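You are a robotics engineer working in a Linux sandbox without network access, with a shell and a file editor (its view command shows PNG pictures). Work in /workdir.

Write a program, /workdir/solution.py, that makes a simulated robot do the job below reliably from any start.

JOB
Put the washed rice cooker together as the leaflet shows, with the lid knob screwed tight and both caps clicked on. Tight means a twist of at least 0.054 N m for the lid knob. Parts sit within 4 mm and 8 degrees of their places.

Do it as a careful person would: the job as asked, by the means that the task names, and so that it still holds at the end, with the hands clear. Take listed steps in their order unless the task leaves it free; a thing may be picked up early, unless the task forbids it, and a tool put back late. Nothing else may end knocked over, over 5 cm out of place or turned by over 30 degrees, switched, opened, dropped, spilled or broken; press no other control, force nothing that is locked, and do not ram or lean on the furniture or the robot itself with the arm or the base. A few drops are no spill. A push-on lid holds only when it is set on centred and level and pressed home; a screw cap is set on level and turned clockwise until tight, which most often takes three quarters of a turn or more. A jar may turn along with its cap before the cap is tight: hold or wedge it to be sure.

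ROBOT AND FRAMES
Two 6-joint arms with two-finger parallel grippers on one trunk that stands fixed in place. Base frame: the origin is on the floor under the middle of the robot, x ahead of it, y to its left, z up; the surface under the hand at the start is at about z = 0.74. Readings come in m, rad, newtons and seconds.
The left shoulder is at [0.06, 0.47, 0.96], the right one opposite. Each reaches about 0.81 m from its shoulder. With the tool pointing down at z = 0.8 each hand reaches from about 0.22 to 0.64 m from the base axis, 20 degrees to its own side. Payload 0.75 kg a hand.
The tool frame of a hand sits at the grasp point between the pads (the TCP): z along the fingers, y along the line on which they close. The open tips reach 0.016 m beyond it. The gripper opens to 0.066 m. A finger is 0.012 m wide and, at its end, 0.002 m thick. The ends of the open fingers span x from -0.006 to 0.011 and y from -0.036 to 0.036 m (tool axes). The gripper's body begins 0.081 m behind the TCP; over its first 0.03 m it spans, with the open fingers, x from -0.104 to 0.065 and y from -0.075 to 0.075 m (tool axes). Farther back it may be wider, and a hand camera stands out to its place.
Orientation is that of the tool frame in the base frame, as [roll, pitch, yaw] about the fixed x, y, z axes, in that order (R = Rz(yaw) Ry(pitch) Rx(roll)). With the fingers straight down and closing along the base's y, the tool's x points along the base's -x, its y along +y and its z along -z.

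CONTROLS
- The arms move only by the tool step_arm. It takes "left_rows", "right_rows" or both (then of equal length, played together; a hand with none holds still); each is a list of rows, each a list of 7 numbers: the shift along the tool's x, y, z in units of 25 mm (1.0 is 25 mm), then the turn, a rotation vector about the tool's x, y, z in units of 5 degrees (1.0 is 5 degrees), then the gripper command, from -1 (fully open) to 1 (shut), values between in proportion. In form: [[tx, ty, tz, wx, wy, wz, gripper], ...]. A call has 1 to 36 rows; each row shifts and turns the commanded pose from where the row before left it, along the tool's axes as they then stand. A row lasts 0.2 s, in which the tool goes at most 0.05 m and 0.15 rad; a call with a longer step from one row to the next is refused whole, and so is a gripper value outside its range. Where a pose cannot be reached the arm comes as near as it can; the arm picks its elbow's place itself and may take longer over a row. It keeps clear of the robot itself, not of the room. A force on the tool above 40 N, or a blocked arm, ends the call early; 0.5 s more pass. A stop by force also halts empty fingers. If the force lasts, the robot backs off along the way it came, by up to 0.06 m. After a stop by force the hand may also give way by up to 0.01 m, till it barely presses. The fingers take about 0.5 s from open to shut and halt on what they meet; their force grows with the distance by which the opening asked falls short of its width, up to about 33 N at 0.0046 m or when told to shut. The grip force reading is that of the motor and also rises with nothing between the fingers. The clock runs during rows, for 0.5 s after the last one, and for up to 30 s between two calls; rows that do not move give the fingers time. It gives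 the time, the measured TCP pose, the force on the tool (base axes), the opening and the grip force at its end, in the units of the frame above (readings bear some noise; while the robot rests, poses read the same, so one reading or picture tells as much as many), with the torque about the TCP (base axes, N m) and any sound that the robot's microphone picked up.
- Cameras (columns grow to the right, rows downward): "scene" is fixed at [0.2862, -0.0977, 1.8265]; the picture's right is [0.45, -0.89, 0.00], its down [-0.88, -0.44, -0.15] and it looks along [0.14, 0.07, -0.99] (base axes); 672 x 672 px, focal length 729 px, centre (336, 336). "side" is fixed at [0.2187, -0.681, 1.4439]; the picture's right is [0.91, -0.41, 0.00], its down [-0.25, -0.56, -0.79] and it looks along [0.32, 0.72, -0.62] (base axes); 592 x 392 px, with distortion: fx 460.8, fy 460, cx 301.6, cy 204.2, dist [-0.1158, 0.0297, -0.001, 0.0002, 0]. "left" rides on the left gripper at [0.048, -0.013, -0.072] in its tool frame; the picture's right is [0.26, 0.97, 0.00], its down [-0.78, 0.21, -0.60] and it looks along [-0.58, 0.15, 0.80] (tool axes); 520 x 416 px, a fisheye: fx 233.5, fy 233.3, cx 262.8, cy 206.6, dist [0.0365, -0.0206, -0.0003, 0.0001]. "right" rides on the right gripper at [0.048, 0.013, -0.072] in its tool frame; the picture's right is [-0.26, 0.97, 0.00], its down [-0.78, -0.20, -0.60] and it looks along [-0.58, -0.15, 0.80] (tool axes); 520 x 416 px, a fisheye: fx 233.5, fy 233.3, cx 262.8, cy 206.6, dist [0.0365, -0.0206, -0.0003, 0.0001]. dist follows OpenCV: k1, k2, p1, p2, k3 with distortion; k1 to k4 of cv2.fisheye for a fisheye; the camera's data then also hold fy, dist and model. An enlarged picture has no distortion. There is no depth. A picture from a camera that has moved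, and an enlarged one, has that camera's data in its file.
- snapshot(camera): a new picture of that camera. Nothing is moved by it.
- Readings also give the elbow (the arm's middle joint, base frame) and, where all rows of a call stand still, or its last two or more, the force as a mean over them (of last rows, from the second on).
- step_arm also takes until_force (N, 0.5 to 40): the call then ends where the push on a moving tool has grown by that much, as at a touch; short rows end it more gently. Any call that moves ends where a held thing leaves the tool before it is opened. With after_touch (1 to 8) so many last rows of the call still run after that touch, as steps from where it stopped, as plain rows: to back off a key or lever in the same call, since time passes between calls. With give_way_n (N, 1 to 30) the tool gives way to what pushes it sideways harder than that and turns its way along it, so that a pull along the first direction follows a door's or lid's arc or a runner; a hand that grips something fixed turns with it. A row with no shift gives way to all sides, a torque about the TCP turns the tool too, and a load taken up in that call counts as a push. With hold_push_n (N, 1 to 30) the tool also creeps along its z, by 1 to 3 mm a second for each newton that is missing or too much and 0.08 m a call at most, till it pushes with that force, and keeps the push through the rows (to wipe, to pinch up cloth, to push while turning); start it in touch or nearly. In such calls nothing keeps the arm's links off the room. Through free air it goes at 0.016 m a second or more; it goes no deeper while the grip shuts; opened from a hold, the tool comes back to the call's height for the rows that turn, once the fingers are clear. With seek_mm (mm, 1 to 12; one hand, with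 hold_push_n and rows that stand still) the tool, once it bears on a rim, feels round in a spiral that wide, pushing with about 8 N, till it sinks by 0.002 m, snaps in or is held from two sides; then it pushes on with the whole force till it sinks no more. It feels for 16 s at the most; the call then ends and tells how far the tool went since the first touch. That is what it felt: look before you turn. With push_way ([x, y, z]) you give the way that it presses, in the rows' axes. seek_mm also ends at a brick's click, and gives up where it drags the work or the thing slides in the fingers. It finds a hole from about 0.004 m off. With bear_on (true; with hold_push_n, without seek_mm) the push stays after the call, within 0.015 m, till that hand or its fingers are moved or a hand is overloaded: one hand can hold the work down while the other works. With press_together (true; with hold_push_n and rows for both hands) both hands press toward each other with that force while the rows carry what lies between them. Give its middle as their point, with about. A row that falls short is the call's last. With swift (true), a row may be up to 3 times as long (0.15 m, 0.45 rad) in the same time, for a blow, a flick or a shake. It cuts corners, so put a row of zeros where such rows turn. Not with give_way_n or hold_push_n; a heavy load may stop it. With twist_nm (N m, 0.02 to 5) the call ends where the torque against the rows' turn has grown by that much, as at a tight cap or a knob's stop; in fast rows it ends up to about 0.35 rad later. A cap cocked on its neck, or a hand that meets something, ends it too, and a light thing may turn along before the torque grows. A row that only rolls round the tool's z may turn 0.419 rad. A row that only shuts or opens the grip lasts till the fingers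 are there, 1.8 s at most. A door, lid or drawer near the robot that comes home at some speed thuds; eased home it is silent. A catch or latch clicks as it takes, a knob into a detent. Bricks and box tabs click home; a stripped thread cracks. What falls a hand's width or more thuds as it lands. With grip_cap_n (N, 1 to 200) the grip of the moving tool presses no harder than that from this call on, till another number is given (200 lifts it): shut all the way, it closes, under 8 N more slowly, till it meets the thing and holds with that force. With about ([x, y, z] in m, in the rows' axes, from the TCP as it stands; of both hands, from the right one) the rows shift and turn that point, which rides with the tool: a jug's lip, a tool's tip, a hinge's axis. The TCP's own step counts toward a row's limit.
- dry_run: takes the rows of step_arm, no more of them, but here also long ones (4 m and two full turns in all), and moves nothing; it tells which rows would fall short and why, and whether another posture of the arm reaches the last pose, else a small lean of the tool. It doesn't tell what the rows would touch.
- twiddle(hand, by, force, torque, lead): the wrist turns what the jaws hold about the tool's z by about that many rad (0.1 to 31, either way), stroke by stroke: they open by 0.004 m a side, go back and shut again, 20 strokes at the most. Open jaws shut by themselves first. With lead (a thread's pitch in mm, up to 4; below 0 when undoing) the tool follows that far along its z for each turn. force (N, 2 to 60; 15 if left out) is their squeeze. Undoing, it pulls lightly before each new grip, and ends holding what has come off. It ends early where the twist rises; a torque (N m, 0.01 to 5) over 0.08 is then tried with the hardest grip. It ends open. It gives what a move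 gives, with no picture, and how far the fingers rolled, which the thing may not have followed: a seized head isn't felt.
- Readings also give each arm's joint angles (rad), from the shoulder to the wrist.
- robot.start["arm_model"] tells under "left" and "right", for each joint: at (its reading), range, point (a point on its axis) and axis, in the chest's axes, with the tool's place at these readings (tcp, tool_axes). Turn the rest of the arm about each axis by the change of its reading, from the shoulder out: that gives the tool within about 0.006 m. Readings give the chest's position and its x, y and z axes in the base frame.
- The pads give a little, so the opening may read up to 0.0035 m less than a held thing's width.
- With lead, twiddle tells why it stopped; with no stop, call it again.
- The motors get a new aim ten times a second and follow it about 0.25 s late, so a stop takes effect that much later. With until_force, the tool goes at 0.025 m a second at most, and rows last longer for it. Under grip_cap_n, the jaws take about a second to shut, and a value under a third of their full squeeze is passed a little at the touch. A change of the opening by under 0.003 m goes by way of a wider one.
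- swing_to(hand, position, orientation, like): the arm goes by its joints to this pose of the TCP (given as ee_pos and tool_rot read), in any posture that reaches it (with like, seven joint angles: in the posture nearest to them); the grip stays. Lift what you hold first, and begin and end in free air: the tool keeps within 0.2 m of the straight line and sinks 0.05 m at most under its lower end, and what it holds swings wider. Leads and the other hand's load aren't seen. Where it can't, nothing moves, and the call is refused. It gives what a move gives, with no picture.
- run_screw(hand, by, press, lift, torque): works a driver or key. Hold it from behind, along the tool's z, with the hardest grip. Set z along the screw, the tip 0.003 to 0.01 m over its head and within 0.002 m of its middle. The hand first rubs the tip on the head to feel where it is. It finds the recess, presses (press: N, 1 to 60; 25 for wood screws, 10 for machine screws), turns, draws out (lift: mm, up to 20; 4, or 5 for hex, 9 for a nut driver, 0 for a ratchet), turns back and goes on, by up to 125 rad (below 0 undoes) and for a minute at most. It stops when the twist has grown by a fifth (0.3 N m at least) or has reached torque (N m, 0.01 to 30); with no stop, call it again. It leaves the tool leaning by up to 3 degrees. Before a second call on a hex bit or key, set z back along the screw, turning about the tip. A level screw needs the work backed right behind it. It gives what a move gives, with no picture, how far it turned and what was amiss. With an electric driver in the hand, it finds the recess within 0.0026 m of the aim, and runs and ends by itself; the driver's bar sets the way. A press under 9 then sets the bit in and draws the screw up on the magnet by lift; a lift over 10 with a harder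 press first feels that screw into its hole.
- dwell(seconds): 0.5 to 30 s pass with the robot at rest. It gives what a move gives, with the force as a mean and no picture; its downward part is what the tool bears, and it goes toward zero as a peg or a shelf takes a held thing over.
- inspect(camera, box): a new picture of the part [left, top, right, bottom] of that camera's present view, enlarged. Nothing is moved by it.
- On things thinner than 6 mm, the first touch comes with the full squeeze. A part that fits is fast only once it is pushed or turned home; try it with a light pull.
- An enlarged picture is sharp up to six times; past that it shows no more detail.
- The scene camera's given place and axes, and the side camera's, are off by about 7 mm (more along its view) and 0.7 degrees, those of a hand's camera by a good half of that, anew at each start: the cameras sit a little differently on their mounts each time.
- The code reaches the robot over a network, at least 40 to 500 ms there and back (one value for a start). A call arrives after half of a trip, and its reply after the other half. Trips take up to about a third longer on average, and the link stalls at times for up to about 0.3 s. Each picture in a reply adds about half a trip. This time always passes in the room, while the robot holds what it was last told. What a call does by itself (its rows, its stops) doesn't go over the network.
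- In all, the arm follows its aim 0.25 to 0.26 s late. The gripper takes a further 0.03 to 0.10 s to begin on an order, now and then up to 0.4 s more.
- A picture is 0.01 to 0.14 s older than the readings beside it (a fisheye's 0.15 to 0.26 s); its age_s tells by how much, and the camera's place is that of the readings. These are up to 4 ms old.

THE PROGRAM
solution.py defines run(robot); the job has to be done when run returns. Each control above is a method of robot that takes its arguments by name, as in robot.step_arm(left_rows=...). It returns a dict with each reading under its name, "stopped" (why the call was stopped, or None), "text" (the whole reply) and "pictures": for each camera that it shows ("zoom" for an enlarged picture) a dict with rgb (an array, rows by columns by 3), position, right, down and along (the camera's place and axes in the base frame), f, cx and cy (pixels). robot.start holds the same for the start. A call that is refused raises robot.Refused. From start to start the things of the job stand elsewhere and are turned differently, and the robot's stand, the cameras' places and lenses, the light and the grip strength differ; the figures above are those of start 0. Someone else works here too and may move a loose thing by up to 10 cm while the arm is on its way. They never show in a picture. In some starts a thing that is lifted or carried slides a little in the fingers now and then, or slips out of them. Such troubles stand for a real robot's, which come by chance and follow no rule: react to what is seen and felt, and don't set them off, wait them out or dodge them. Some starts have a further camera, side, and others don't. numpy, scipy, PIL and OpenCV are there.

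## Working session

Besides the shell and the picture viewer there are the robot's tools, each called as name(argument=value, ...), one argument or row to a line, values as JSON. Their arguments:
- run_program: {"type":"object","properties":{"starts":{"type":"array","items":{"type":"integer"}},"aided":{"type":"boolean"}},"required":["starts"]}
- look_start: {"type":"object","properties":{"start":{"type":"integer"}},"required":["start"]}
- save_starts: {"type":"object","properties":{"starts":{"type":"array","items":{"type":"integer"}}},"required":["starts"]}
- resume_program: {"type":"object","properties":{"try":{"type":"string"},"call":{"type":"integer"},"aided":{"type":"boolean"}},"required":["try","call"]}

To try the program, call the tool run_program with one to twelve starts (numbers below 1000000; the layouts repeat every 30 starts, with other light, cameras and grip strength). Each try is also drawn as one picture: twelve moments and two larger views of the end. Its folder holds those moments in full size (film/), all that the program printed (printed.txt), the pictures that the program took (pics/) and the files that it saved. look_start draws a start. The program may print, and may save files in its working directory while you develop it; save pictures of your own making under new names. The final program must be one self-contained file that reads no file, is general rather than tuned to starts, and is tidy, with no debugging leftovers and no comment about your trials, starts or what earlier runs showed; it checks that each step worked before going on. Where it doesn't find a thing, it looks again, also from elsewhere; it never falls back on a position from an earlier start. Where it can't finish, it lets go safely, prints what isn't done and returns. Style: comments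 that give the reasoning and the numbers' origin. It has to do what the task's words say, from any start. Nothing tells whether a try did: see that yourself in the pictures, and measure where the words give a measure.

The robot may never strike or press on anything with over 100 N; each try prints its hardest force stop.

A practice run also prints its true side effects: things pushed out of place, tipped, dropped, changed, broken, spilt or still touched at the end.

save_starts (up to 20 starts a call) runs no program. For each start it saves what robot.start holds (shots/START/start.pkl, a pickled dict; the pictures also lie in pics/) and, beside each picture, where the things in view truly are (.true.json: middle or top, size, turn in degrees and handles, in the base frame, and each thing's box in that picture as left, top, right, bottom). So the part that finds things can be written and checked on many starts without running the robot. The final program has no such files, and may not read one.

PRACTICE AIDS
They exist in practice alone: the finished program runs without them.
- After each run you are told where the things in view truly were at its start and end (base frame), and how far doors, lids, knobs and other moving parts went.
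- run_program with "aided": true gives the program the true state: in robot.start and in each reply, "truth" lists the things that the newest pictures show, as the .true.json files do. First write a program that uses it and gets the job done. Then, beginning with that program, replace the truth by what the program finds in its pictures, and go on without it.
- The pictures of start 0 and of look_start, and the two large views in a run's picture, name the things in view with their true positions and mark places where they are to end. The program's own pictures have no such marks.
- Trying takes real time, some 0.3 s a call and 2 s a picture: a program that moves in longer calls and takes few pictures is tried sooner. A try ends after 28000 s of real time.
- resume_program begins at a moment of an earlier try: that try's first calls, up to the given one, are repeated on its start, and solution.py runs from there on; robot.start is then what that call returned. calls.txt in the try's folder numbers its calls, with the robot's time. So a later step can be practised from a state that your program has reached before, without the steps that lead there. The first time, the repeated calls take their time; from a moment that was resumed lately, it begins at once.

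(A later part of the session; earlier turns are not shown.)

```bash
cd /workdir && cat src/30_view.py src/50_things.py src/55_room.py
```

```text
# ---------------------------------------------------------------- pictures

PIXEL_ORIGIN = 0.5  # the cameras' data count from a pixel's corner, arrays from its middle
EDGE_STEP = 0.12  # a step in brightness of this share counts as half an edge


class Lens:
    """A camera's projection and its pose in the world."""

    def __init__(self, picture):
        self.size = np.array(picture['rgb'].shape[1::-1])
        self.focal = np.array([picture['f'], picture.get('fy', picture['f'])])
        self.centre = np.array([picture['cx'], picture['cy']]) - PIXEL_ORIGIN
        self.fisheye = picture.get('model') == 'fisheye'
        self.dist = np.array(picture.get('dist', np.zeros(5)), float)
        axes = np.column_stack([picture['right'], picture['down'], picture['along']])
        self.pose = frame(Rotation.from_matrix(axes).as_matrix(), picture['position'])

    @property
    def eye(self):
        return self.pose[:3, 3]

    def pixels(self, points):
        local = (points - self.eye) @ self.pose[:3, :3]
        k = self.dist
        if self.fisheye:
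            off_axis = norm(local[..., :2]) + 1e-12
            angle = np.arctan2(off_axis, local[..., 2])
            flat = local[..., :2] * (angle * np.polyval([*k[3::-1], 1], angle ** 2) / off_axis)[..., None]
        else:
            flat = local[..., :2] / np.maximum(local[..., 2:], 1e-4)
            flat = flat * np.polyval([k[1], k[0], 1], np.minimum(dot(flat, flat), 1.5))[..., None]
        return flat * self.focal + self.centre

    def rays(self, pixels):
        """Sight lines through pixels of a picture without distortion."""
        flat = (np.asarray(pixels, float) - self.centre) / self.focal
        return np.concatenate([flat, np.ones_like(flat[..., :1])], -1) @ self.pose[:3, :3].T

    def on_level(self, pixels, height):
        ray = self.rays(pixels)
        return self.eye + ray * ((height - self.eye[2]) / ray[..., 2:])

    def box_around(self, point, radius):
        """The square of the picture that holds a ball, moved inside the borders; None if the ball is out of view."""
        middle = self.pixels(point)
        if (point - self.eye) @ self.pose[:3, 2] < 0.01 or not self.shows(middle):
            return None
        half = np.clip(self.focal[0] * np.arctan(radius / norm(point - self.eye)), 20, self.size.min() / 2 - 1)
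        middle = np.clip(middle, half, self.size - half)
        return [int(b) for b in (*(middle - half), *(middle + half))]

    def shows(self, pixels, margin=3):
        inside = ((pixels > margin) & (pixels < self.size - 1 - margin)).all(-1)
        if self.fisheye:
            inside &= norm(pixels - self.centre) < 1.08 * self.focal[0]  # the picture's round border
        return inside


def sample(image, pixels):
    flat = np.ascontiguousarray(pixels.reshape(len(pixels), -1, 2), np.float32)
    values = cv2.remap(image, flat, None, cv2.INTER_LINEAR, borderMode=cv2.BORDER_REPLICATE)
    return values.reshape(pixels.shape[:-1] + image.shape[2:])


class View(Lens):
    """A picture prepared for finding edges. `screens` lists (shape, pose) of what may stand in the way."""

    def __init__(self, picture):
        super().__init__(picture)
        self.rgb = np.ascontiguousarray(picture['rgb'])
        self.screens = []
        # In the logarithm an edge in shadow is as strong as in the light; the offset keeps the grain down.
        self.tone = np.log(cv2.GaussianBlur(self.rgb.astype(np.float32), (0, 0), 0.8) + 14)
        self.blurred = {}

    def slopes(self, blur):
        """Gradients along columns and rows, of the brightness and of two colour differences."""
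        if blur not in self.blurred:
            mix = np.array([[0.33, 0.34, 0.33], [1.0, -1.0, 0], [0.4, 0.4, -0.8]], np.float32)
            image = cv2.GaussianBlur(self.tone @ mix.T, (0, 0), blur)
            scale = np.hypot(blur, 1.2) * 2.5 / 8  # a sharp step of 1 then gives a slope of about 1
            self.blurred[blur] = [cv2.Sobel(image, -1, 1 - i, i, scale=scale) for i in (0, 1)]
        return self.blurred[blur]

    def strength(self, pixels, normals, blur):
        """How clearly an edge with these normals shows at these pixels, from 0 to nearly 1."""
        by_x, by_y = (sample(s, pixels) for s in self.slopes(blur))
        normals = normals.reshape(len(normals), *[1] * (pixels.ndim - 2), 2).astype(np.float32)
        across = norm(by_x * normals[..., :1] + by_y * normals[..., 1:])
        along = norm(by_y * normals[..., :1] - by_x * normals[..., 1:])
        step = np.maximum(across - along, 0)
        return step / (step + EDGE_STEP)

    def edges(self, shape, pose, spacing=3.0):
        """The visible edge samples of a shape: their index, world points, pixels and normals in the picture."""
        eye = carry(inverse(pose), self.eye)
        point, tangent, outside, facing, _ = shape.outline(eye)
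        world = carry(pose, point)
        pixels = self.pixels(world)
        index = np.flatnonzero(facing & self.shows(pixels))
        index = index[~shape.hides(eye, outside[index])]
        for other, place in self.screens:
            if other is not shape and len(index):
                back = inverse(place)
                index = index[~other.hides(carry(back, self.eye), carry(back @ pose, outside[index]))]
        along = unit(self.pixels(world[index] + 1e-4 * tangent[index] @ pose[:3, :3].T) - pixels[index])
        # Samples that crowd in the picture tell nothing new.
        cell = np.column_stack([pixels[index] // spacing, abs(along[:, 0]) > 0.7])
        first = np.sort(np.unique(cell, axis=0, return_index=True)[1])
        index, along = index[first], along[first]
        return index, world[index], pixels[index], along[:, ::-1] * [1, -1]

    def match(self, pixels, normals, reach):
        """For each sample: the offset along its normal to the likeliest edge within reach, and its strength."""
        blur = 0.7 if reach < 7 else 1.5 if reach < 16 else 3.0
        offsets = np.linspace(-reach, reach, 25)
        lines = pixels[:, None] + offsets[:, None] * normals[:, None]
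        aside = normals[:, None, ::-1] * [1, -1] * (1 + blur)
        profile = sum(self.strength(lines + k * aside, normals, blur) for k in (-1, 0, 1)) / 3
        left, here, right = profile[:, :-2], profile[:, 1:-1], profile[:, 2:]
        worth = here * ((here >= left) & (here > right)) * np.exp(-1.5 * (offsets[1:-1] / reach) ** 2)
        best = np.arange(len(pixels)), worth.argmax(1)
        between = (right - left)[best] / (2 * (2 * here - left - right)[best] + 1e-9)
        return offsets[1:-1][best[1]] + np.clip(between, -0.5, 0.5) * reach / 12, here[best] * (worth[best] > 0)

    def rates(self, world, normals, origin):
        """Pixels along each normal per step (see nudged) of a pose with this origin."""
        here = self.pixels(world)
        by_shift = np.column_stack([dot(self.pixels(world + 1e-5 * axis) - here, normals) for axis in (X, Y, Z)]) / 1e-5
        return np.hstack([by_shift, np.cross(world - origin, by_shift)])

    def scale(self, point):
        """Pixels per metre at that point."""
        return self.focal[0] / norm(point - self.eye)


class Fit:
    """A pose found in pictures: how well the edges agree (0 to 1) and what they tell of it (an inverse covariance)."""

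    def __init__(self, pose, score, info, count):
        self.pose, self.score, self.info, self.count = pose, score, info, count


def doubts(pose, pivot, sizes):
    """The spread (see refine) of a pose that may shift along the pivot's axes and turn about them by these sizes."""
    axes = pivot[:3, :3].T
    steps = np.block([[axes, 0 * axes], [np.cross(axes, pose[:3, 3] - pivot[:3, 3]), axes]])
    return steps.T * sizes


def refine(views, shape, pose, spread, reaches=(12, 8, 5, 3, 3), anchor=None):
    """Moves a shape (or one for each view) onto the edges in the views.

    `spread` is the doubt about the anchor pose: 3 shifts and 3 turns, or six likely steps as columns.
    """
    shapes = shape if isinstance(shape, list) else [shape] * len(views)
    anchor = pose if anchor is None else anchor
    spread = np.diag(spread) if np.ndim(spread) == 1 else spread
    prior = np.linalg.inv(spread @ spread.T)
    info, weight = np.zeros((6, 6)), np.zeros(0)
    for reach in reaches:
        rows = []
        for view, shape in zip(views, shapes):
            _, world, pixels, normals = view.edges(shape, pose)
            if len(world):
                rows.append((view.rates(world, normals, pose[:3, 3]), *view.match(pixels, normals, reach)))
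        if not rows:
            return Fit(pose, 0.0, info, 0)
        rates, offsets, strength = (np.concatenate(column) for column in zip(*rows))
        step, pull = np.zeros(6), prior @ gap(pose, anchor)
        for width in (1.0, 0.6, 0.4, 0.3, 0.3):
            weight = strength / (1 + ((offsets - rates @ step) / max(width * reach, 1.2)) ** 2) ** 2
            # Neighbouring samples share their error, so all of them count as some 40 with a pixel of noise.
            trust = weight * min(1, 80 / len(weight)) / max(1, reach / 5) ** 2
            info = rates.T @ (rates * trust[:, None])
            step = np.linalg.solve(info + prior, rates.T @ (offsets * trust) + pull)
        pose = nudged(pose, step)
    return Fit(pose, weight.mean(), info, len(weight))


def slides(view, shape, pose, radius, count=3, level=False):
    """The best few poses among shifts of up to `radius` across the view (or along the level, as on a table)."""
    _, world, pixels, normals = view.edges(shape, pose, spacing=6)
    if len(world) < 6:
        return []
    keep = np.unique(np.linspace(0, len(world) - 1, 160).astype(int))
    middle = world.mean(0)
    span = max(radius * view.scale(middle), 4)
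    pitch = max(span / 24, 2.0)
    ticks = np.arange(-int(span / pitch), int(span / pitch) + 1) * pitch
    moves = np.stack(np.meshgrid(ticks, ticks), -1)
    blur = 1.5 if pitch < 3 else 3.0 if pitch < 6 else 5.0
    worth = view.strength(pixels[keep, None, None] + moves, normals[keep], blur).mean(0)
    peaks = np.argwhere(worth >= cv2.dilate(worth, np.ones((3, 3))))
    peaks = peaks[np.argsort(-worth[tuple(peaks.T)])[:count]]
    basis = np.array([X, Y]) if level else np.linalg.svd((middle - view.eye)[None])[2][1:]
    rate = (view.pixels(middle + 1e-4 * basis) - view.pixels(middle)) / 1e-4
    return [(worth[tuple(p)], shift(moves[tuple(p)] @ np.linalg.inv(rate) @ basis) @ pose) for p in peaks]


def locate(views, shape, guesses, spread, radius, count=3, level=False):
    """The best fit of a shape near any of the guessed poses. The search runs in the first view."""
    starts = [s for guess in guesses for s in slides(views[0], shape, guess, radius, count, level)]
    starts = [pose for _, pose in sorted(starts, key=lambda s: -s[0])[:count]] or guesses[:1]
    fits = [refine(views, shape, start, spread, (14, 9, 6, 4)) for start in starts]
    best = max(fits, key=lambda f: f.score)
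    return refine(views, shape, best.pose, spread, (5, 3, 3), anchor=starts[fits.index(best)])



# ---------------------------------------------------------------- the things
# The world's origin is the middle of the cooker's foot, with x from its switch to its back and z up.
# All sizes (mm) were measured in the cameras' pictures. A part's own axes are those of the world when it is in place.

def cooker_shape():
    shape = Shape().lathe([(0, 0), (72, 0), (80.2, 20), (80.2, 99.1, 0), (78.9, 105, 0), (66.8, 105, 0), (63.9, 102, 0),
                           (63.9, 49.5), (59.7, 49.5, 0), (0, 49.5)], count=128)
    shape.block(cuboid(-110, -70, -30.3, 30.3, 17.7, 42.2), 2)  # the switch's panel
    shape.block(cuboid(-97.5, -95.3, -7.2, 7.2, 42.2, 52), 0.3, spacing=1)  # the switch's blade
    shape.block(cuboid(-24, 24, 84.8, 117, 46.5, 65.5), 0.4, hollow=cuboid(-21.1, 21.1, 87.8, 114, 50, 65.5))  # tray
    shape.block(cuboid(-14, 14, -95, -76, 41, 50), 0.8)  # the tongue's foot
    tongue = [(-7.9, 50), (7.9, 50), (7.9, 74.1), (5.15, 78.2), (-5.15, 78.2), (-7.9, 74.1)]
    return shape.block([[(x, y, z) for x, z in tongue] for y in (-89.6, -86)], 0.3, spacing=1)


def with_board(shape):
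    return shape.block(cuboid(-230, 100, -310, 310, -10, 0), 1, spacing=6)


def switch_cap_shape():
    return Shape().block(cuboid(-7.5, 7.5, -13, 13, 0, 14.6), 0.7, cuboid(-1.75, 1.75, -7.8, 7.8, 0, 10), spacing=0.8)


def cup_shape():
    return Shape().block(cuboid(-20, 20, -12, 12, 0, 38), 0.4, cuboid(-17, 17, -9, 9, 4, 38), spacing=1.2)


def pot_shape():
    return Shape().lathe([(0, 0), (60.3, 0, 1), (60.3, 75), (66, 75, 0), (66, 78, 0), (58.2, 78, 0), (58.2, 3), (0, 3)],
                         count=96)


def basket_shape():
    return Shape().lathe([(0, 0), (56.1, 0, 0), (56.1, 23.7), (66, 23.7, 0), (66, 27, 0), (53.4, 27, 0), (53.4, 4), (8, 4),
                          (8, 36, 1.5), (0, 36)], count=96)


def lid_shape():
    shape = Shape().lathe([(0, 0), (51.5, 0), (51.5, 6), (67, 6, 0), (67, 10, 0), (53.9, 10, 0), (32, 20), (12.2, 24.5),
                           (12.2, 27, 0.5), (0, 27)], count=96)
    shape.lathe([(2.55, 26), (2.55, 38, 0.8), (0, 38)], count=16)  # the stud
    return shape.lathe([(10, 14), (10, 23, 0.5), (5.6, 23), (5.6, 32, 0.3), (3, 32, 0), (3, 27)], at=(37.5, 0), count=32)


def vent_shape():
    """The lid's vent alone, from the height at which its cap sits."""
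    return Shape().lathe([(10, -9), (10, 0, 0.5), (5.6, 0), (5.6, 9, 0.3), (3, 9, 0), (3, 4)], count=32)


def knob_shape():
    return Shape().lathe([(3.3, 14), (3.3, 0, 0), (16, 0, 0.5), (16, 22, 3.3), (0, 22)], count=64)


def vent_cap_shape():
    return Shape().lathe([(6, 10), (6, 0, 0), (9.5, 0, 0.5), (9.5, 14, 1), (0, 14)], count=48)


def holder_shape():
    shape = Shape().block(cuboid(-28, 28, -10, 10, 0, 42), 0.4, cuboid(-25, 25, -7, 7, 4, 42), spacing=1.2)
    return shape.block(cuboid(-11.6, 11.6, 10, 18, 0, 30), 0.4, cuboid(-8.6, 8.6, 10.01, 15, 0, 30), spacing=1.2)


def paddle_shape():
    blade = [(-23, 0), (23, 0), (23, 44), (8.5, 70), (-8.5, 70), (-23, 44)]
    handle = [(-8.5, 70), (8.5, 70), (10.3, 141), (6.3, 145), (-6.3, 145), (-10.3, 141)]
    shape = Shape()
    for outline in (blade, handle):
        shape.block([[(x, y, z) for x, z in outline] for y in (-4.5, 4.5)], 1.5)
    return shape


def stand_shape():
    return Shape().block(cuboid(-30.3, 30.3, -11.3, 11.3, 0, 32), 0.4, cuboid(-24.5, 24.5, -5.8, 5.8, 2, 32))


# ---------------------------------------------------------------- keeping clear

class Thing:
    """A shape at a pose in the world."""

    home, order = np.eye(4), 1

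    def __init__(self, name, shape, pose=None):
        self.name, self.shape, self.pose = name, shape, pose
        self.low, self.high = shape.skin.min(0), shape.skin.max(0)
        self.middle = (self.low + self.high) / 2
        self.radius = norm(shape.skin - self.middle).max()

    def at(self, pose):
        twin = copy.copy(self)
        twin.pose = pose
        return twin

    @property
    def centre(self):
        return carry(self.pose, self.middle)


def finger_points():
    """Points on the finger on the +y side when shut, from its cross-sections (z; x from, to; y from, to)."""
    sections = np.array([(16, -2.4, 7.3, 0, 2), (0, -8, 11.5, 1.6, 9), (-20, -15, 19, 3.5, 19), (-38, -22, 31, 5.3, 29),
                         (-52, -29, 32, 6, 30), (-81, -20, 20, 7, 30)])
    points = []
    for z in (16, 13, 10, 6, 2, -2, -7, -12, -18, -24, -31, -38, -45, -52, -62, -72):
        x0, x1, y0, y1 = (np.interp(-z, -sections[:, 0], column) for column in sections.T[1:])
        points += [(x, y, z) for x in np.linspace(x0, x1, 3 if z > -10 else 4) for y in (y0, y1)]
        points += [(x, (y0 + y1) / 2, z) for x in (x0, x1) if z < -10]
    return np.array(points) * MM


FINGER = finger_points()
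# The rest of the hand as balls (x, y, z, radius): rails, motor, wrist, the bracket at the back, and the camera.
PALM = np.array([(x, y, -94, 18) for x in (-5, 5) for y in range(-60, 61, 20)] +
                [(-12, 0, -120, 38), (-8, 0, -160, 38), (0, 0, -200, 42)] +
                [(x, y, -122, 24) for x in (-55, -78, -100) for y in (-10, 10)] +
                [(x, y, z, 14) for x, z in ((50, -76), (52, -96), (32, -92)) for y in (-14, 0, 14)]) * MM


def hand_balls(opening, load=None):
    """The hand, and what it holds (a thing posed in the tool's axes), as rows of x, y, z and radius."""
    points = [(FINGER + Y * opening / 2) * [1, side, 1] for side in (-1, 1)]
    if load is not None:
        points.append(carry(load.pose, load.shape.skin))
    return np.vstack([np.pad(np.vstack(points), ((0, 0), (0, 1))), PALM])


def clearance(poses, balls, things, enough=0.03):
    """For each of a stack of poses, the least distance of the balls from the things, up to `enough`."""
    points = carry(poses, balls[:, :3])
    radii = np.broadcast_to(balls[:, 3], points.shape[:2])
    least = np.full(points.shape[:2], enough)
    extent = (norm(balls[:, :3]) + balls[:, 3]).max()
    for thing in things:
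        if (norm(poses[:, :3, 3] - thing.centre) < thing.radius + extent + enough).any():
            local = carry(inverse(thing.pose), points)
            near = np.maximum(thing.low - local, local - thing.high).max(-1) - radii < least
            if near.any():
                least[near] = np.minimum(least[near], thing.shape.distance(local[near]) - radii[near])
    return least.min(1)
```

```bash
cd /workdir && cat src/60_cell.py src/70_plan.py src/75_survey.py
```

```text
# ---------------------------------------------------------------- finding the cooker and the arms' errors

BOARD_HEIGHT = 0.75  # the board is 10 mm thick and lies on a surface at about 0.74 m


class Cell:
    """The robot with its cameras, in the cooker's world."""

    def __init__(self, robot):
        self.robot = robot
        self.arms = [Arm(robot, name) for name in ('left', 'right')]
        self.cooker, self.fixed = cooker_shape(), with_board(cooker_shape())
        self.things = {'cooker': Thing('cooker', self.cooker, np.eye(4)),
                       'board': Thing('board', with_board(Shape()), np.eye(4)),
                       'table': Thing('table', Shape().block(cuboid(-800, 800, -900, 900, -60, -10), spacing=0), np.eye(4)),
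                       'unknown': Thing('unknown', Shape().block(cuboid(-300, 200, -400, 400, 0, 150), spacing=0), np.eye(4))}
        self.scene_fix = np.eye(4)
        self.scene_lens = Lens(robot.start['pictures']['scene'])
        self.scene_given = self.scene_lens.pose

    def scene_view(self, point=None, radius=None):
        if point is None:
            view = View(self.robot.snapshot(camera='scene')['pictures']['scene'])
        else:
            box = self.scene_lens.box_around(np.asarray(point, float), radius)
            if box is None:
                return None
            view = View(self.robot.inspect(camera='scene', box=box)['pictures']['zoom'])
        view.pose = self.scene_fix @ view.pose
        return view

    def rest_joints(self, arm):
        """Folded beside the board, out of the scene camera's view of it."""
        return arm.unfold(tool_pose(arm.shoulder + [0.24, 0.02 * arm.sign, 0.1], 0.0))

    def parked(self, arm):
        return abs(arm.joints - self.rest_joints(arm)).max() < 0.2

    def park(self, arm):
        if not self.parked(arm):
            self.travel(arm, self.rest_joints(arm))

    def find_cooker(self):
        """Sets the world's origin from the scene camera."""
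        view = self.scene_view()
        middle = np.array([0.55, 0.05, BOARD_HEIGHT])  # between the arms, where both reach
        spread = [0.02] * 3 + [0.7 * DEG, 0.7 * DEG, 0.3]
        spots = [pose for dx, dy in itertools.product((-0.08, 0.08), (-0.16, 0, 0.16)) for pose in
                 slides(view, self.cooker, shift(middle + [dx, dy, 0]), 0.09, 1, level=True)]
        spots = [refine([view], self.cooker, pose, spread, (8, 5, 3)) for _, pose in sorted(spots, key=lambda s: -s[0])[:3]]
        spot = max(spots, key=lambda f: f.score).pose[:3, 3]
        views = [self.scene_view(spot + 0.06 * Z, 0.15), view]
        fits = [refine(views[:1], self.cooker, frame(turns(Z, yaw), spot), spread, (14, 9, 6, 4))
                for yaw in np.arange(-180, 180, 12) * DEG]
        fit = refine(views, self.fixed, max(fits, key=lambda f: f.score).pose, spread, (10, 7, 5, 3, 3))
        if fit.score < 0.3:
            return fit
        self.scene_fix = inverse(fit.pose) @ self.scene_fix
        self.scene_lens.pose = self.scene_fix @ self.scene_given
        level = frame(turns(Z, heading(fit.pose[:3, 0])), [*fit.pose[:2, 3], BOARD_HEIGHT])
        for arm in self.arms:
            arm.base = inverse(level)
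            arm.set_errors(arm.errors)
        # The robot's own trunk, as dry runs near it show it.
        self.things['trunk'] = Thing('trunk', Shape().block(cuboid(-200, 195, -700, 700, 500, 820), spacing=0), inverse(level))
        return fit

    def sight_cooker(self, arm, wide):
        """Finds the cooker and the board in the hand's pictures, and teaches the arm's model."""
        view = arm.view()
        spread = [0.03] * 3 + [0.1] * 3
        about = shift(arm.pose()[:3, 3])
        tilts = [np.zeros(3)] + [axis * 4 * DEG * way for axis in (X, Y, Z) for way in (-1, 1) if wide]
        starts = [pose for lean in tilts for _, pose in
                  slides(view, self.cooker, about @ spin(lean) @ inverse(about), 0.035 if wide else 0.02, 2 - wide)]
        fits = [refine([view], self.cooker, start, spread, (12, 8, 6, 4, 3)) for start in starts]
        fit = max(fits, key=lambda f: f.score, default=None)
        close = fit and fit.score > 0.25 and arm.close_view(carry(fit.pose, 0.06 * Z), 0.125)
        if not close:
            return None
        # The board's edges run beside the table's, so they come in only when the cooker alone has said where they are.
        fit = max((refine([close], self.cooker, fit.pose @ spin(Z * yaw * DEG), spread, (12, 8, 6, 4, 3))
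                   for yaw in ((0, -5, 5, -10, 10) if wide else (0, -3, 3))), key=lambda f: f.score)
        fit = refine([close, view], self.fixed, fit.pose, spread, (4, 3, 3))
        if fit.score < 0.3:
            return None
        arm.learn(arm.joints, fit)
        return fit

    def calibrate(self, arm, looks=5):
        """Looks at the cooker from postures that differ as much as they can."""
        course = heading(-carry(arm.origin, arm.shoulder))
        sight = unit(np.array([-0.15, 0, 1]))  # from the camera, clear of the fingers
        poses = np.array([tool_pose(0.06 * Z, course + swing * DEG, lean * DEG) @ spin(X * roll * DEG) @
                          shift(-arm.camera[:3, 3] - sight * away)
                          for swing in range(-150, 181, 30) for lean in (-35, -15, 10, 30, 45) for roll in (-20, 0, 20)
                          for away in (0.25, 0.3)])
        joints = arm.solve(poses)
        # Until the arm is known it may be 3 cm off; the paddle stands 0.147 m high.
        lowest = carry(poses, hand_balls(OPEN)[:, :3])[..., 2].min(1)
        joints = joints[(arm.room(joints) > 0.15) & (lowest > 0.185) & (abs(joints[:, 3]) < 1.3)]
        chosen = joints[norm(joints[:, 3:] - [0, 0.9, 0]).argmin()]
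        arm.follow([chosen], rest=2)
        fit = arm.find_fingers()
        note(arm.name, 'fingers', fit.score, gap(np.eye(4), arm.mount) * 1e3, len(joints))
        apart = np.full(len(joints), np.inf)
        for _ in range(2 * looks):
            fit = self.sight_cooker(arm, wide=len(arm.sightings) < 3)
            note(arm.name, 'look', chosen, fit and (round(fit.score, 2), gap(np.eye(4), fit.pose) * 1e3))
            if len(arm.sightings) >= looks:
                break
            apart = np.minimum(apart, norm((joints - chosen) * [2, 2, 1, 1, 1, 0.4]))
            chosen = joints[apart.argmax()]
            self.travel(arm, chosen)
        note(arm.errors * 1e3)
        note(np.array([gap(s, arm.pose(q)) for q, s, w in arm.sightings]) * 1e3)

    def obstacles(self, *without):
        return [t for t in self.things.values() if t.pose is not None and t.name not in without]

    def travel(self, arm, goal, load=None, pace=0.045, rest=2):
        """Goes through free air to a posture, by way of raised postures where the direct way is too tight."""
        things, balls = self.obstacles(load and load.name), hand_balls(max(arm.opening, arm.width), load)
        ends = np.array([arm.joints, goal])

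        def raised(joints, height):
            pose = shift(Z * height) @ arm.pose(joints)
            inward = unit((carry(arm.origin, arm.shoulder) - pose[:3, 3]) * [1, 1, 0])
            options = arm.solve(shift(np.arange(0, 0.2, 0.01)[:, None] * inward) @ pose)
            return options[(arm.room(options) > 0).argmax()]

        def worth(way):
            path = np.vstack([np.linspace(a, b, int(abs(b - a).max() / 0.04) + 2) for a, b in zip(way, way[1:])])
            poses = arm.pose(path)
            free = clearance(poses, balls, things)
            # Near its ends the way needn't be freer than they are.
            need = np.minimum(*[free[i] + 0.25 * norm(poses[:, :3, 3] - poses[i, :3, 3]) - 2 * MM for i in (0, -1)])
            return (free - np.minimum(need, 0.025)).min()

        best = -np.inf, None
        for first, last in ((0, 0), (0.04, 0.04), (0.1, 0.04), (0.04, 0.1), (0.1, 0.1), (0.18, 0.1), (0.1, 0.18), (0.2, 0.2)):
            way = [ends[0], raised(ends[0], first), raised(ends[1], last), ends[1]] if first else list(ends)
            way.insert(-1, goal - 0.025 * np.eye(6)[1])  # the shoulder's last move is downward, as its next will be
            best = max(best, (worth(way), way), key=lambda b: b[0])
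            if best[0] >= 0:
                break
        arm.follow(best[1][1:], pace=pace, rest=rest)


# ---------------------------------------------------------------- parts and the ways to take them

class Part(Thing):
    """A loose part: where it belongs, how far it slides in there, and the ways to take it.

    `order` is its symmetry about z (24 for a round part). A hold is (point, closing axis, width, cost) in the
    part's axes and mm; the hand may come to it from any side around the closing axis. `rests` are the quarter
    turns that lay it on its other sides, and `proud` is how far above its place it is let go.
    """

    def __init__(self, name, shape, base, home, depth, order, holds, rests=(), proud=0.0):
        super().__init__(name, shape)
        self.base, self.home, self.order = base, shift(np.array(home) * MM), order
        self.depth, self.proud = (depth - proud) * MM, proud * MM
        self.lies_flat = False  # on the board or the table, which fixes its height and tilt
        self.rests = [np.eye(3)] + [turn(axis * 90 * DEG) for axis in rests]
        self.likes = frame(turns(Z, np.arange(order) * 2 * np.pi / order))  # the turns under which it looks the same
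        grasps, widths, costs = [], [], []
        for point, axis, width, cost in holds:
            for way, angle in itertools.product((1, -1), np.arange(-180, 180, 7.5) * DEG):
                along = turns(axis, angle) @ unit(axis * axis[2] - Z)
                axes = np.column_stack([np.cross(way * axis, along), way * axis, along])
                grasp = frame(axes, np.array(point) * MM - axes @ PAD)
                free = [clearance(grasp[None], hand_balls(opening), [self.at(np.eye(4))])[0]
                        for opening in (width * MM, min(width * MM + 0.012, OPEN))]
                if free[0] > -1.6 * MM and free[1] > 0.5 * MM and (rests or abs(angle) < 92 * DEG):
                    grasps.append(grasp), widths.append(width * MM), costs.append(cost)
        self.grasps = self.likes @ np.array(grasps)[:, None]  # row i holds grasp i at each of those turns
        self.widths, self.costs = np.array(widths), np.array(costs, float)

    def resting(self, rotation, place):
        """The pose in which it lies, so turned, with its middle over that place."""
        centre = rotation @ self.middle
        return frame(rotation, place - [centre[0], centre[1], (self.shape.skin @ rotation[2]).min()])

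    def offset(self, pose, goal):
        """The step (see nudged) from a goal to the pose, or to the nearest one that looks the same."""
        step = min((gap(goal, like) for like in pose @ self.likes), key=lambda s: norm(s[3:]))
        return step * [1, 1, 1, 1, 1, self.order <= 2]

    def shun(self, row):
        """Makes a grasp that has failed, and those much like it, dearer."""
        unlike = norm((self.grasps[:, 0] - self.grasps[row, 0])[:, :3].reshape(-1, 12))
        self.costs += 2 * np.exp(-(unlike / 0.3) ** 2)


def around(count):
    return turns(Z, np.arange(count) * np.pi / count) @ Y


def make_parts():
    """In the leaflet's order. The pot is held across its wall and flange, and the lid by its stud."""
    return [
        Part('switch cap', switch_cap_shape(), 'cooker', (-96.4, 0, 42.2), 10, 2,
             [((0, 0, 10.5), Y, 26, 0), ((0, 0, 10.5), X, 15, 0), ((-3, 0, 9.5), Y, 26, 1), ((3, 0, 9.5), Y, 26, 1),
              ((0, -7, 10.5), X, 15, 1), ((0, 7, 10.5), X, 15, 1)], (X, Y, 2 * X), proud=2),
        Part('drip cup', cup_shape(), 'cooker', (0, 100.9, 50), 16, 2,
             [((0, 0, 29), X, 40, 0), ((0, 0, 29), Y, 24, 0), ((-11, 0, 30), Y, 24, 0.5), ((11, 0, 30), Y, 24, 0.5),
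              ((0, 10.5, 32), Y, 3, 2), ((-8, 10.5, 32), Y, 3, 2.5), ((8, 10.5, 32), Y, 3, 2.5)], (X, Y, 2 * X)),
        Part('inner pot', pot_shape(), 'cooker', (0, 0, 45), 60, 24, [((0, 61.3, 70), turn(-12 * DEG * X) @ Y, 7, 0)]),
        Part('steam basket', basket_shape(), 'inner pot', (0, 0, 99.3), 24, 24, [((0, 0, 28), Y, 16.2, 0)]),
        Part('lid', lid_shape(), 'steam basket', (0, 0, 120.3), 6, 1, [((0, 0, 35.6), axis, 5, 0) for axis in around(12)]),
        Part('lid knob', knob_shape(), 'lid', (0, 0, 147.3), 11, 24, [((0, 0, 14), Y, 32, 0)], (Y, 2 * Y), proud=3),
        Part('vent cap', vent_cap_shape(), 'lid', (37.5, 0, 143.3), 9, 24, [((0, 0, 11.5), Y, 19, 0)], (Y, 2 * Y), proud=4),
        Part('paddle holder', holder_shape(), 'cooker', (0, -100.3, 50), 29, 1,
             [((0, -1, 32), X, 56, 0.5), ((0, 0, 37), Y, 20, 0.5), ((-19, 0, 33), Y, 20, 0.5), ((19, 0, 33), Y, 20, 0.5),
              ((0, -8.5, 36), Y, 3, 2), ((-15, -8.5, 36), Y, 3, 2.5), ((15, -8.5, 36), Y, 3, 2.5)], (X, -X, Y, -Y, 2 * X)),
        Part('paddle', paddle_shape(), 'paddle holder', (0, -100.3, 54), 39, 2,
             [((0, 0, 125), Y, 9, 0), ((0, 0, 125), X, 20, 0.5)], (X,)),
    ]


# ---------------------------------------------------------------- planning

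# How much wider than a part the fingers open: to take it, where there is room and at the least, and to let it go.
WIDE_GAP, TIGHT_GAP, DROP_GAP = 0.016, 0.007, 0.004
VENT_LIMIT = 9
MOVE_COST = 6.0  # of laying a part down on the way, against the costs of awkward grasps (about 1 each)


def way_out(tool):
    """The steepest way, per metre of height, on which the fingers pass what lies between them."""
    way = Z - tool[..., 2, 1:2] * tool[..., :3, 1]
    return way / np.maximum(way[..., 2:], 0.4)


def backed(tool, height):
    return shift(way_out(tool) * height) @ tool


class Choices:
    """What each grasp of a part at one pose costs one arm; infinite where it is out of reach or would hit something."""

    def __init__(self, arm, part, pose, taking, rise):
        self.arm, self.part, self.pose, self.taking, self.rise = arm, part, pose, taking, rise
        self.tools = pose @ part.grasps
        self.cost = np.full(self.tools.shape[:2], np.inf)
        lean = np.pi - tilt(self.tools)
        able = (lean < 95 * DEG) & (abs(self.tools[..., 2, 1]) < 0.8)
        joints = arm.solve(self.tools[able])
        room = np.minimum(arm.room(joints), arm.room(arm.solve(shift(Z * rise) @ self.tools[able])))
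        cost = ((lean[able] / (45 * DEG)) ** 2 + (np.maximum(0.4 - room, 0) / 0.25) ** 2 +
                (joints[:, 3] / 1.8) ** 2 + (joints[:, 5] / 2.6) ** 4)
        self.cost[able] = np.where(room > 0, cost, np.inf)
        self.cost += part.costs[:, None] / 2
        self.checked = np.isinf(self.cost)

    def check(self, row, things):
        """Adds what tight room costs for one row of grasps."""
        todo = ~self.checked[row]
        opening = min(self.part.widths[row] + (TIGHT_GAP if self.taking else DROP_GAP), OPEN)
        poses = np.concatenate([backed(self.tools[row, todo], height) for height in (0, 0.012, self.rise)])
        free = clearance(poses, hand_balls(opening), things, 0.01).reshape(3, -1).min(0)
        self.cost[row, todo] += np.where(free > 0.8 * MM, (np.maximum(6 * MM - free, 0) / (4 * MM)) ** 2, np.inf)
        self.checked[row] = True


class Move:
    """One arm takes a part with one grasp and sets it down."""

    def __init__(self, take, put, row):
        self.arm, self.width, self.row = take.arm, take.part.widths[row], row
        self.cost = take.cost[row].min() + put.cost[row].min()
        self.grasp = take.part.grasps[row, take.cost[row].argmin()]
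        self.pick, self.drop = take.tools[row, take.cost[row].argmin()], put.tools[row, put.cost[row].argmin()]
        self.goal = self.drop @ inverse(self.grasp)


def station(arms, part, pose, rise):
    return [[Choices(arm, part, pose, taking, rise) for taking in (True, False)] for arm in arms]


def cheapest(stations, things, most=3):
    """The cheapest chain of moves from the first station to the last, by way of any others.

    A station is a list of (taking, putting) choices, one pair for each arm. Room is checked only for the
    grasps that the cheapest chain would use, until that chain has none left unchecked.
    """
    costs = np.array([[[c.cost.min(1) for c in pair] for pair in pairs] for pairs in stations])
    while True:
        take, put = (costs[:, :, k].reshape(len(stations), -1) for k in (0, 1))
        reached, steps, best = np.r_[0, np.full(len(stations) - 1, np.inf)], [], (np.inf, 0)
        for count in range(1, most + 1):
            held = reached[:, None] + take
            laid = held.min(0) + put
            steps.append((held.argmin(0), laid.argmin(1)))
            reached = laid.min(1) + MOVE_COST
            best = min(best, (reached[-1], count))
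            reached[-1] = np.inf
        if np.isinf(best[0]):
            return []
        chain, end = [], len(stations) - 1
        for sources, grasps in steps[best[1] - 1::-1]:
            chain.insert(0, (sources[grasps[end]], end, *divmod(grasps[end], costs.shape[-1])))
            end = chain[0][0]
        fresh = [(stop, arm, k, row) for *ends, arm, row in chain for k, stop in enumerate(ends)
                 if not stations[stop][arm][k].checked[row].all()]
        if not fresh:
            return [Move(stations[a][arm][0], stations[b][arm][1], row) for a, b, arm, row in chain]
        for stop, arm, k, row in fresh:
            stations[stop][arm][k].check(row, things)
            costs[stop, arm, k, row] = stations[stop][arm][k].cost[row].min()


def free_spots(part, things, count=5):
    """Places on the board, well apart, with the most room around them and near the middle between the arms."""
    grid = np.array([(x, y, 0) for x in np.arange(-0.21, 0.08, 0.005) for y in np.arange(-0.29, 0.29, 0.01)])
    reach = norm(part.shape.skin[:, :2] - part.middle[:2]).max()
    standing = [t for t in things if t.name not in ('board', 'table')]
    column = np.array([(0, 0, z, 0) for z in (0.004, 0.02, 0.04)])
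    free = clearance(shift(grid), column, standing, 0.15) - reach
    on_board = np.minimum(grid[:, 0] + 0.23, 0.1 - grid[:, 0]).clip(None, 0.31 - abs(grid[:, 1])) > 0.018 + 0.25 * reach
    worth = np.where(on_board & (free > 7 * MM), np.minimum(free, 0.05) - 0.12 * norm(grid[:, :2] - [-0.17, 0]), -np.inf)
    spots = []
    while len(spots) < count and np.isfinite(worth.max()):
        spots.append(grid[worth.argmax()])
        worth[norm(grid - spots[-1]) < 0.07] = -np.inf
    return spots


def plan(arms, part, things, goal):
    """The moves that bring a part to its goal, directly or by laying it on the board to turn it or hand it over."""
    first, last = station(arms, part, part.pose, 0.04), station(arms, part, goal, part.depth + 0.01)
    moves = cheapest([first, last], things, most=1)
    if moves and moves[0].cost < MOVE_COST + 2:
        return moves
    yaws = turns(Z, np.arange(24 // part.order) * 15 * DEG)
    rests = part.rests if tilt(part.pose) > 60 * DEG else part.rests[:1]
    stops = [station(arms, part, part.resting(yaw @ rest, spot), 0.03) for spot in free_spots(part, things)
             for rest in rests if rest[2, 2] > -0.9
             for yaw in (yaws if rest[2, 2] > 0.9 else turns(Z, np.arange(12) * 30 * DEG))]
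    if part.name == 'lid':  # it sits on the basket at any turn
        stops += [station(arms, part, goal @ frame(yaw), part.depth + 0.01) for yaw in yaws[1:]]
    return cheapest([first] + stops + [last], things)


# ---------------------------------------------------------------- finding the parts

SEEN = 0.22  # a fit's score is 0.35 to 0.65 on the right thing, and below this on none


def raised(pose, height):
    return shift(Z * height) @ pose


def upright(pose, height):
    """The pose without its tilt, with the point at that height on its axis kept in place."""
    return frame(turns(Z, heading(pose[:3, 0])), carry(pose, Z * height) - Z * height)


class Survey(Cell):
    """Knows where the parts are."""

    def __init__(self, robot):
        super().__init__(robot)
        self.parts = make_parts()
        self.things.update({part.name: part for part in self.parts})
        self.in_hand = None  # the arm, the part as it sits in it, and where it was taken from

    def home(self, part):
        """Where the part belongs, given where the thing that carries it is."""
        base = self.things[part.base]
        return upright(base.pose @ inverse(base.home) @ part.home, part.depth)

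    def seated(self, part):
        off = part.offset(part.pose, self.home(part))
        note('off', part.name, off * 1e3)
        free_to_turn = part.name == 'lid' and self.things['lid knob'].pose is not None and self.seated(self.things['lid knob'])
        return (norm(off[:2]) < 6 * MM and -4 * MM < off[2] < part.proud + 3.5 * MM and norm(off[3:5]) < 10 * DEG and
                (abs(off[5]) < 7.5 * DEG or free_to_turn))

    def settle(self, part):
        """A seated part's height is known better than a picture tells it; a round one counts as turned like its base."""
        home = self.home(part)
        if part.name != 'paddle holder':
            part.pose = upright(part.pose, 0)
        if part.order > 2:
            part.pose[:3, :3] = home[:3, :3]
        part.pose[2, 3] = home[2, 3]

    def screens(self, point, *without):
        return [(t.shape, t.pose) for t in self.obstacles('table', 'board', 'trunk', *without)
                if norm(t.centre - point) < t.radius + 0.15]

    def clear_view(self, point, radius):
        for arm in self.arms:
            self.park(arm)
        view = self.scene_view(point, radius)
        view.screens = self.screens(point)
        return view

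    def sight_lid(self):
        """Finds the lid on the cooker from above: its middle by the knob, and its turn by the vent or the vent's cap."""
        lid, knob, cap = (self.things[name] for name in ('lid', 'lid knob', 'vent cap'))
        capped = cap.pose is not None and self.seated(cap)
        view = self.clear_view(knob.centre, 0.08)
        view.screens = []
        fit = locate([view], knob.shape, [knob.pose], sizes([4, 4, 0.01], [0.01] * 3), 0.008, level=True)
        if fit.score < SEEN:
            raise Trouble('the knob is not on the lid')
        knob.pose[:2, 3] = lid.pose[:2, 3] = fit.pose[:2, 3]
        vent = inverse(lid.home) @ cap.home
        found = find_turn(view, lid.pose, vent, cap.shape if capped else vent_shape())
        note('lid', round(fit.score, 2), round(found.score, 2)); mark([view], knob.shape, fit.pose); mark([view], cap.shape if capped else vent_shape(), found.pose @ vent)
        if found.score < SEEN:
            raise Trouble('the vent is not to be seen')
        lid.pose = found.pose
        if capped:
            cap.pose = lid.pose @ vent


def find_turn(view, pose, place, shape):
    """The turn about its own axis at which a round thing shows a small shape that sits at a place on it."""
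    poses = pose @ frame(turns(Z, np.arange(0, 360, 3) * DEG))
    worth = [view.strength(*view.edges(shape, p @ place)[2:], 1.5).sum() for p in poses]
    pose = poses[np.argmax(worth)]
    fit = refine([view], shape, pose @ place, doubts(pose @ place, pose, sizes([0.5, 0.5, 0.1], [0.1, 0.1, 5])), (8, 5, 3, 3))
    fit.pose = pose @ spin(Z * heading(carry(inverse(pose), fit.pose[:3, 3])))
    return fit
```

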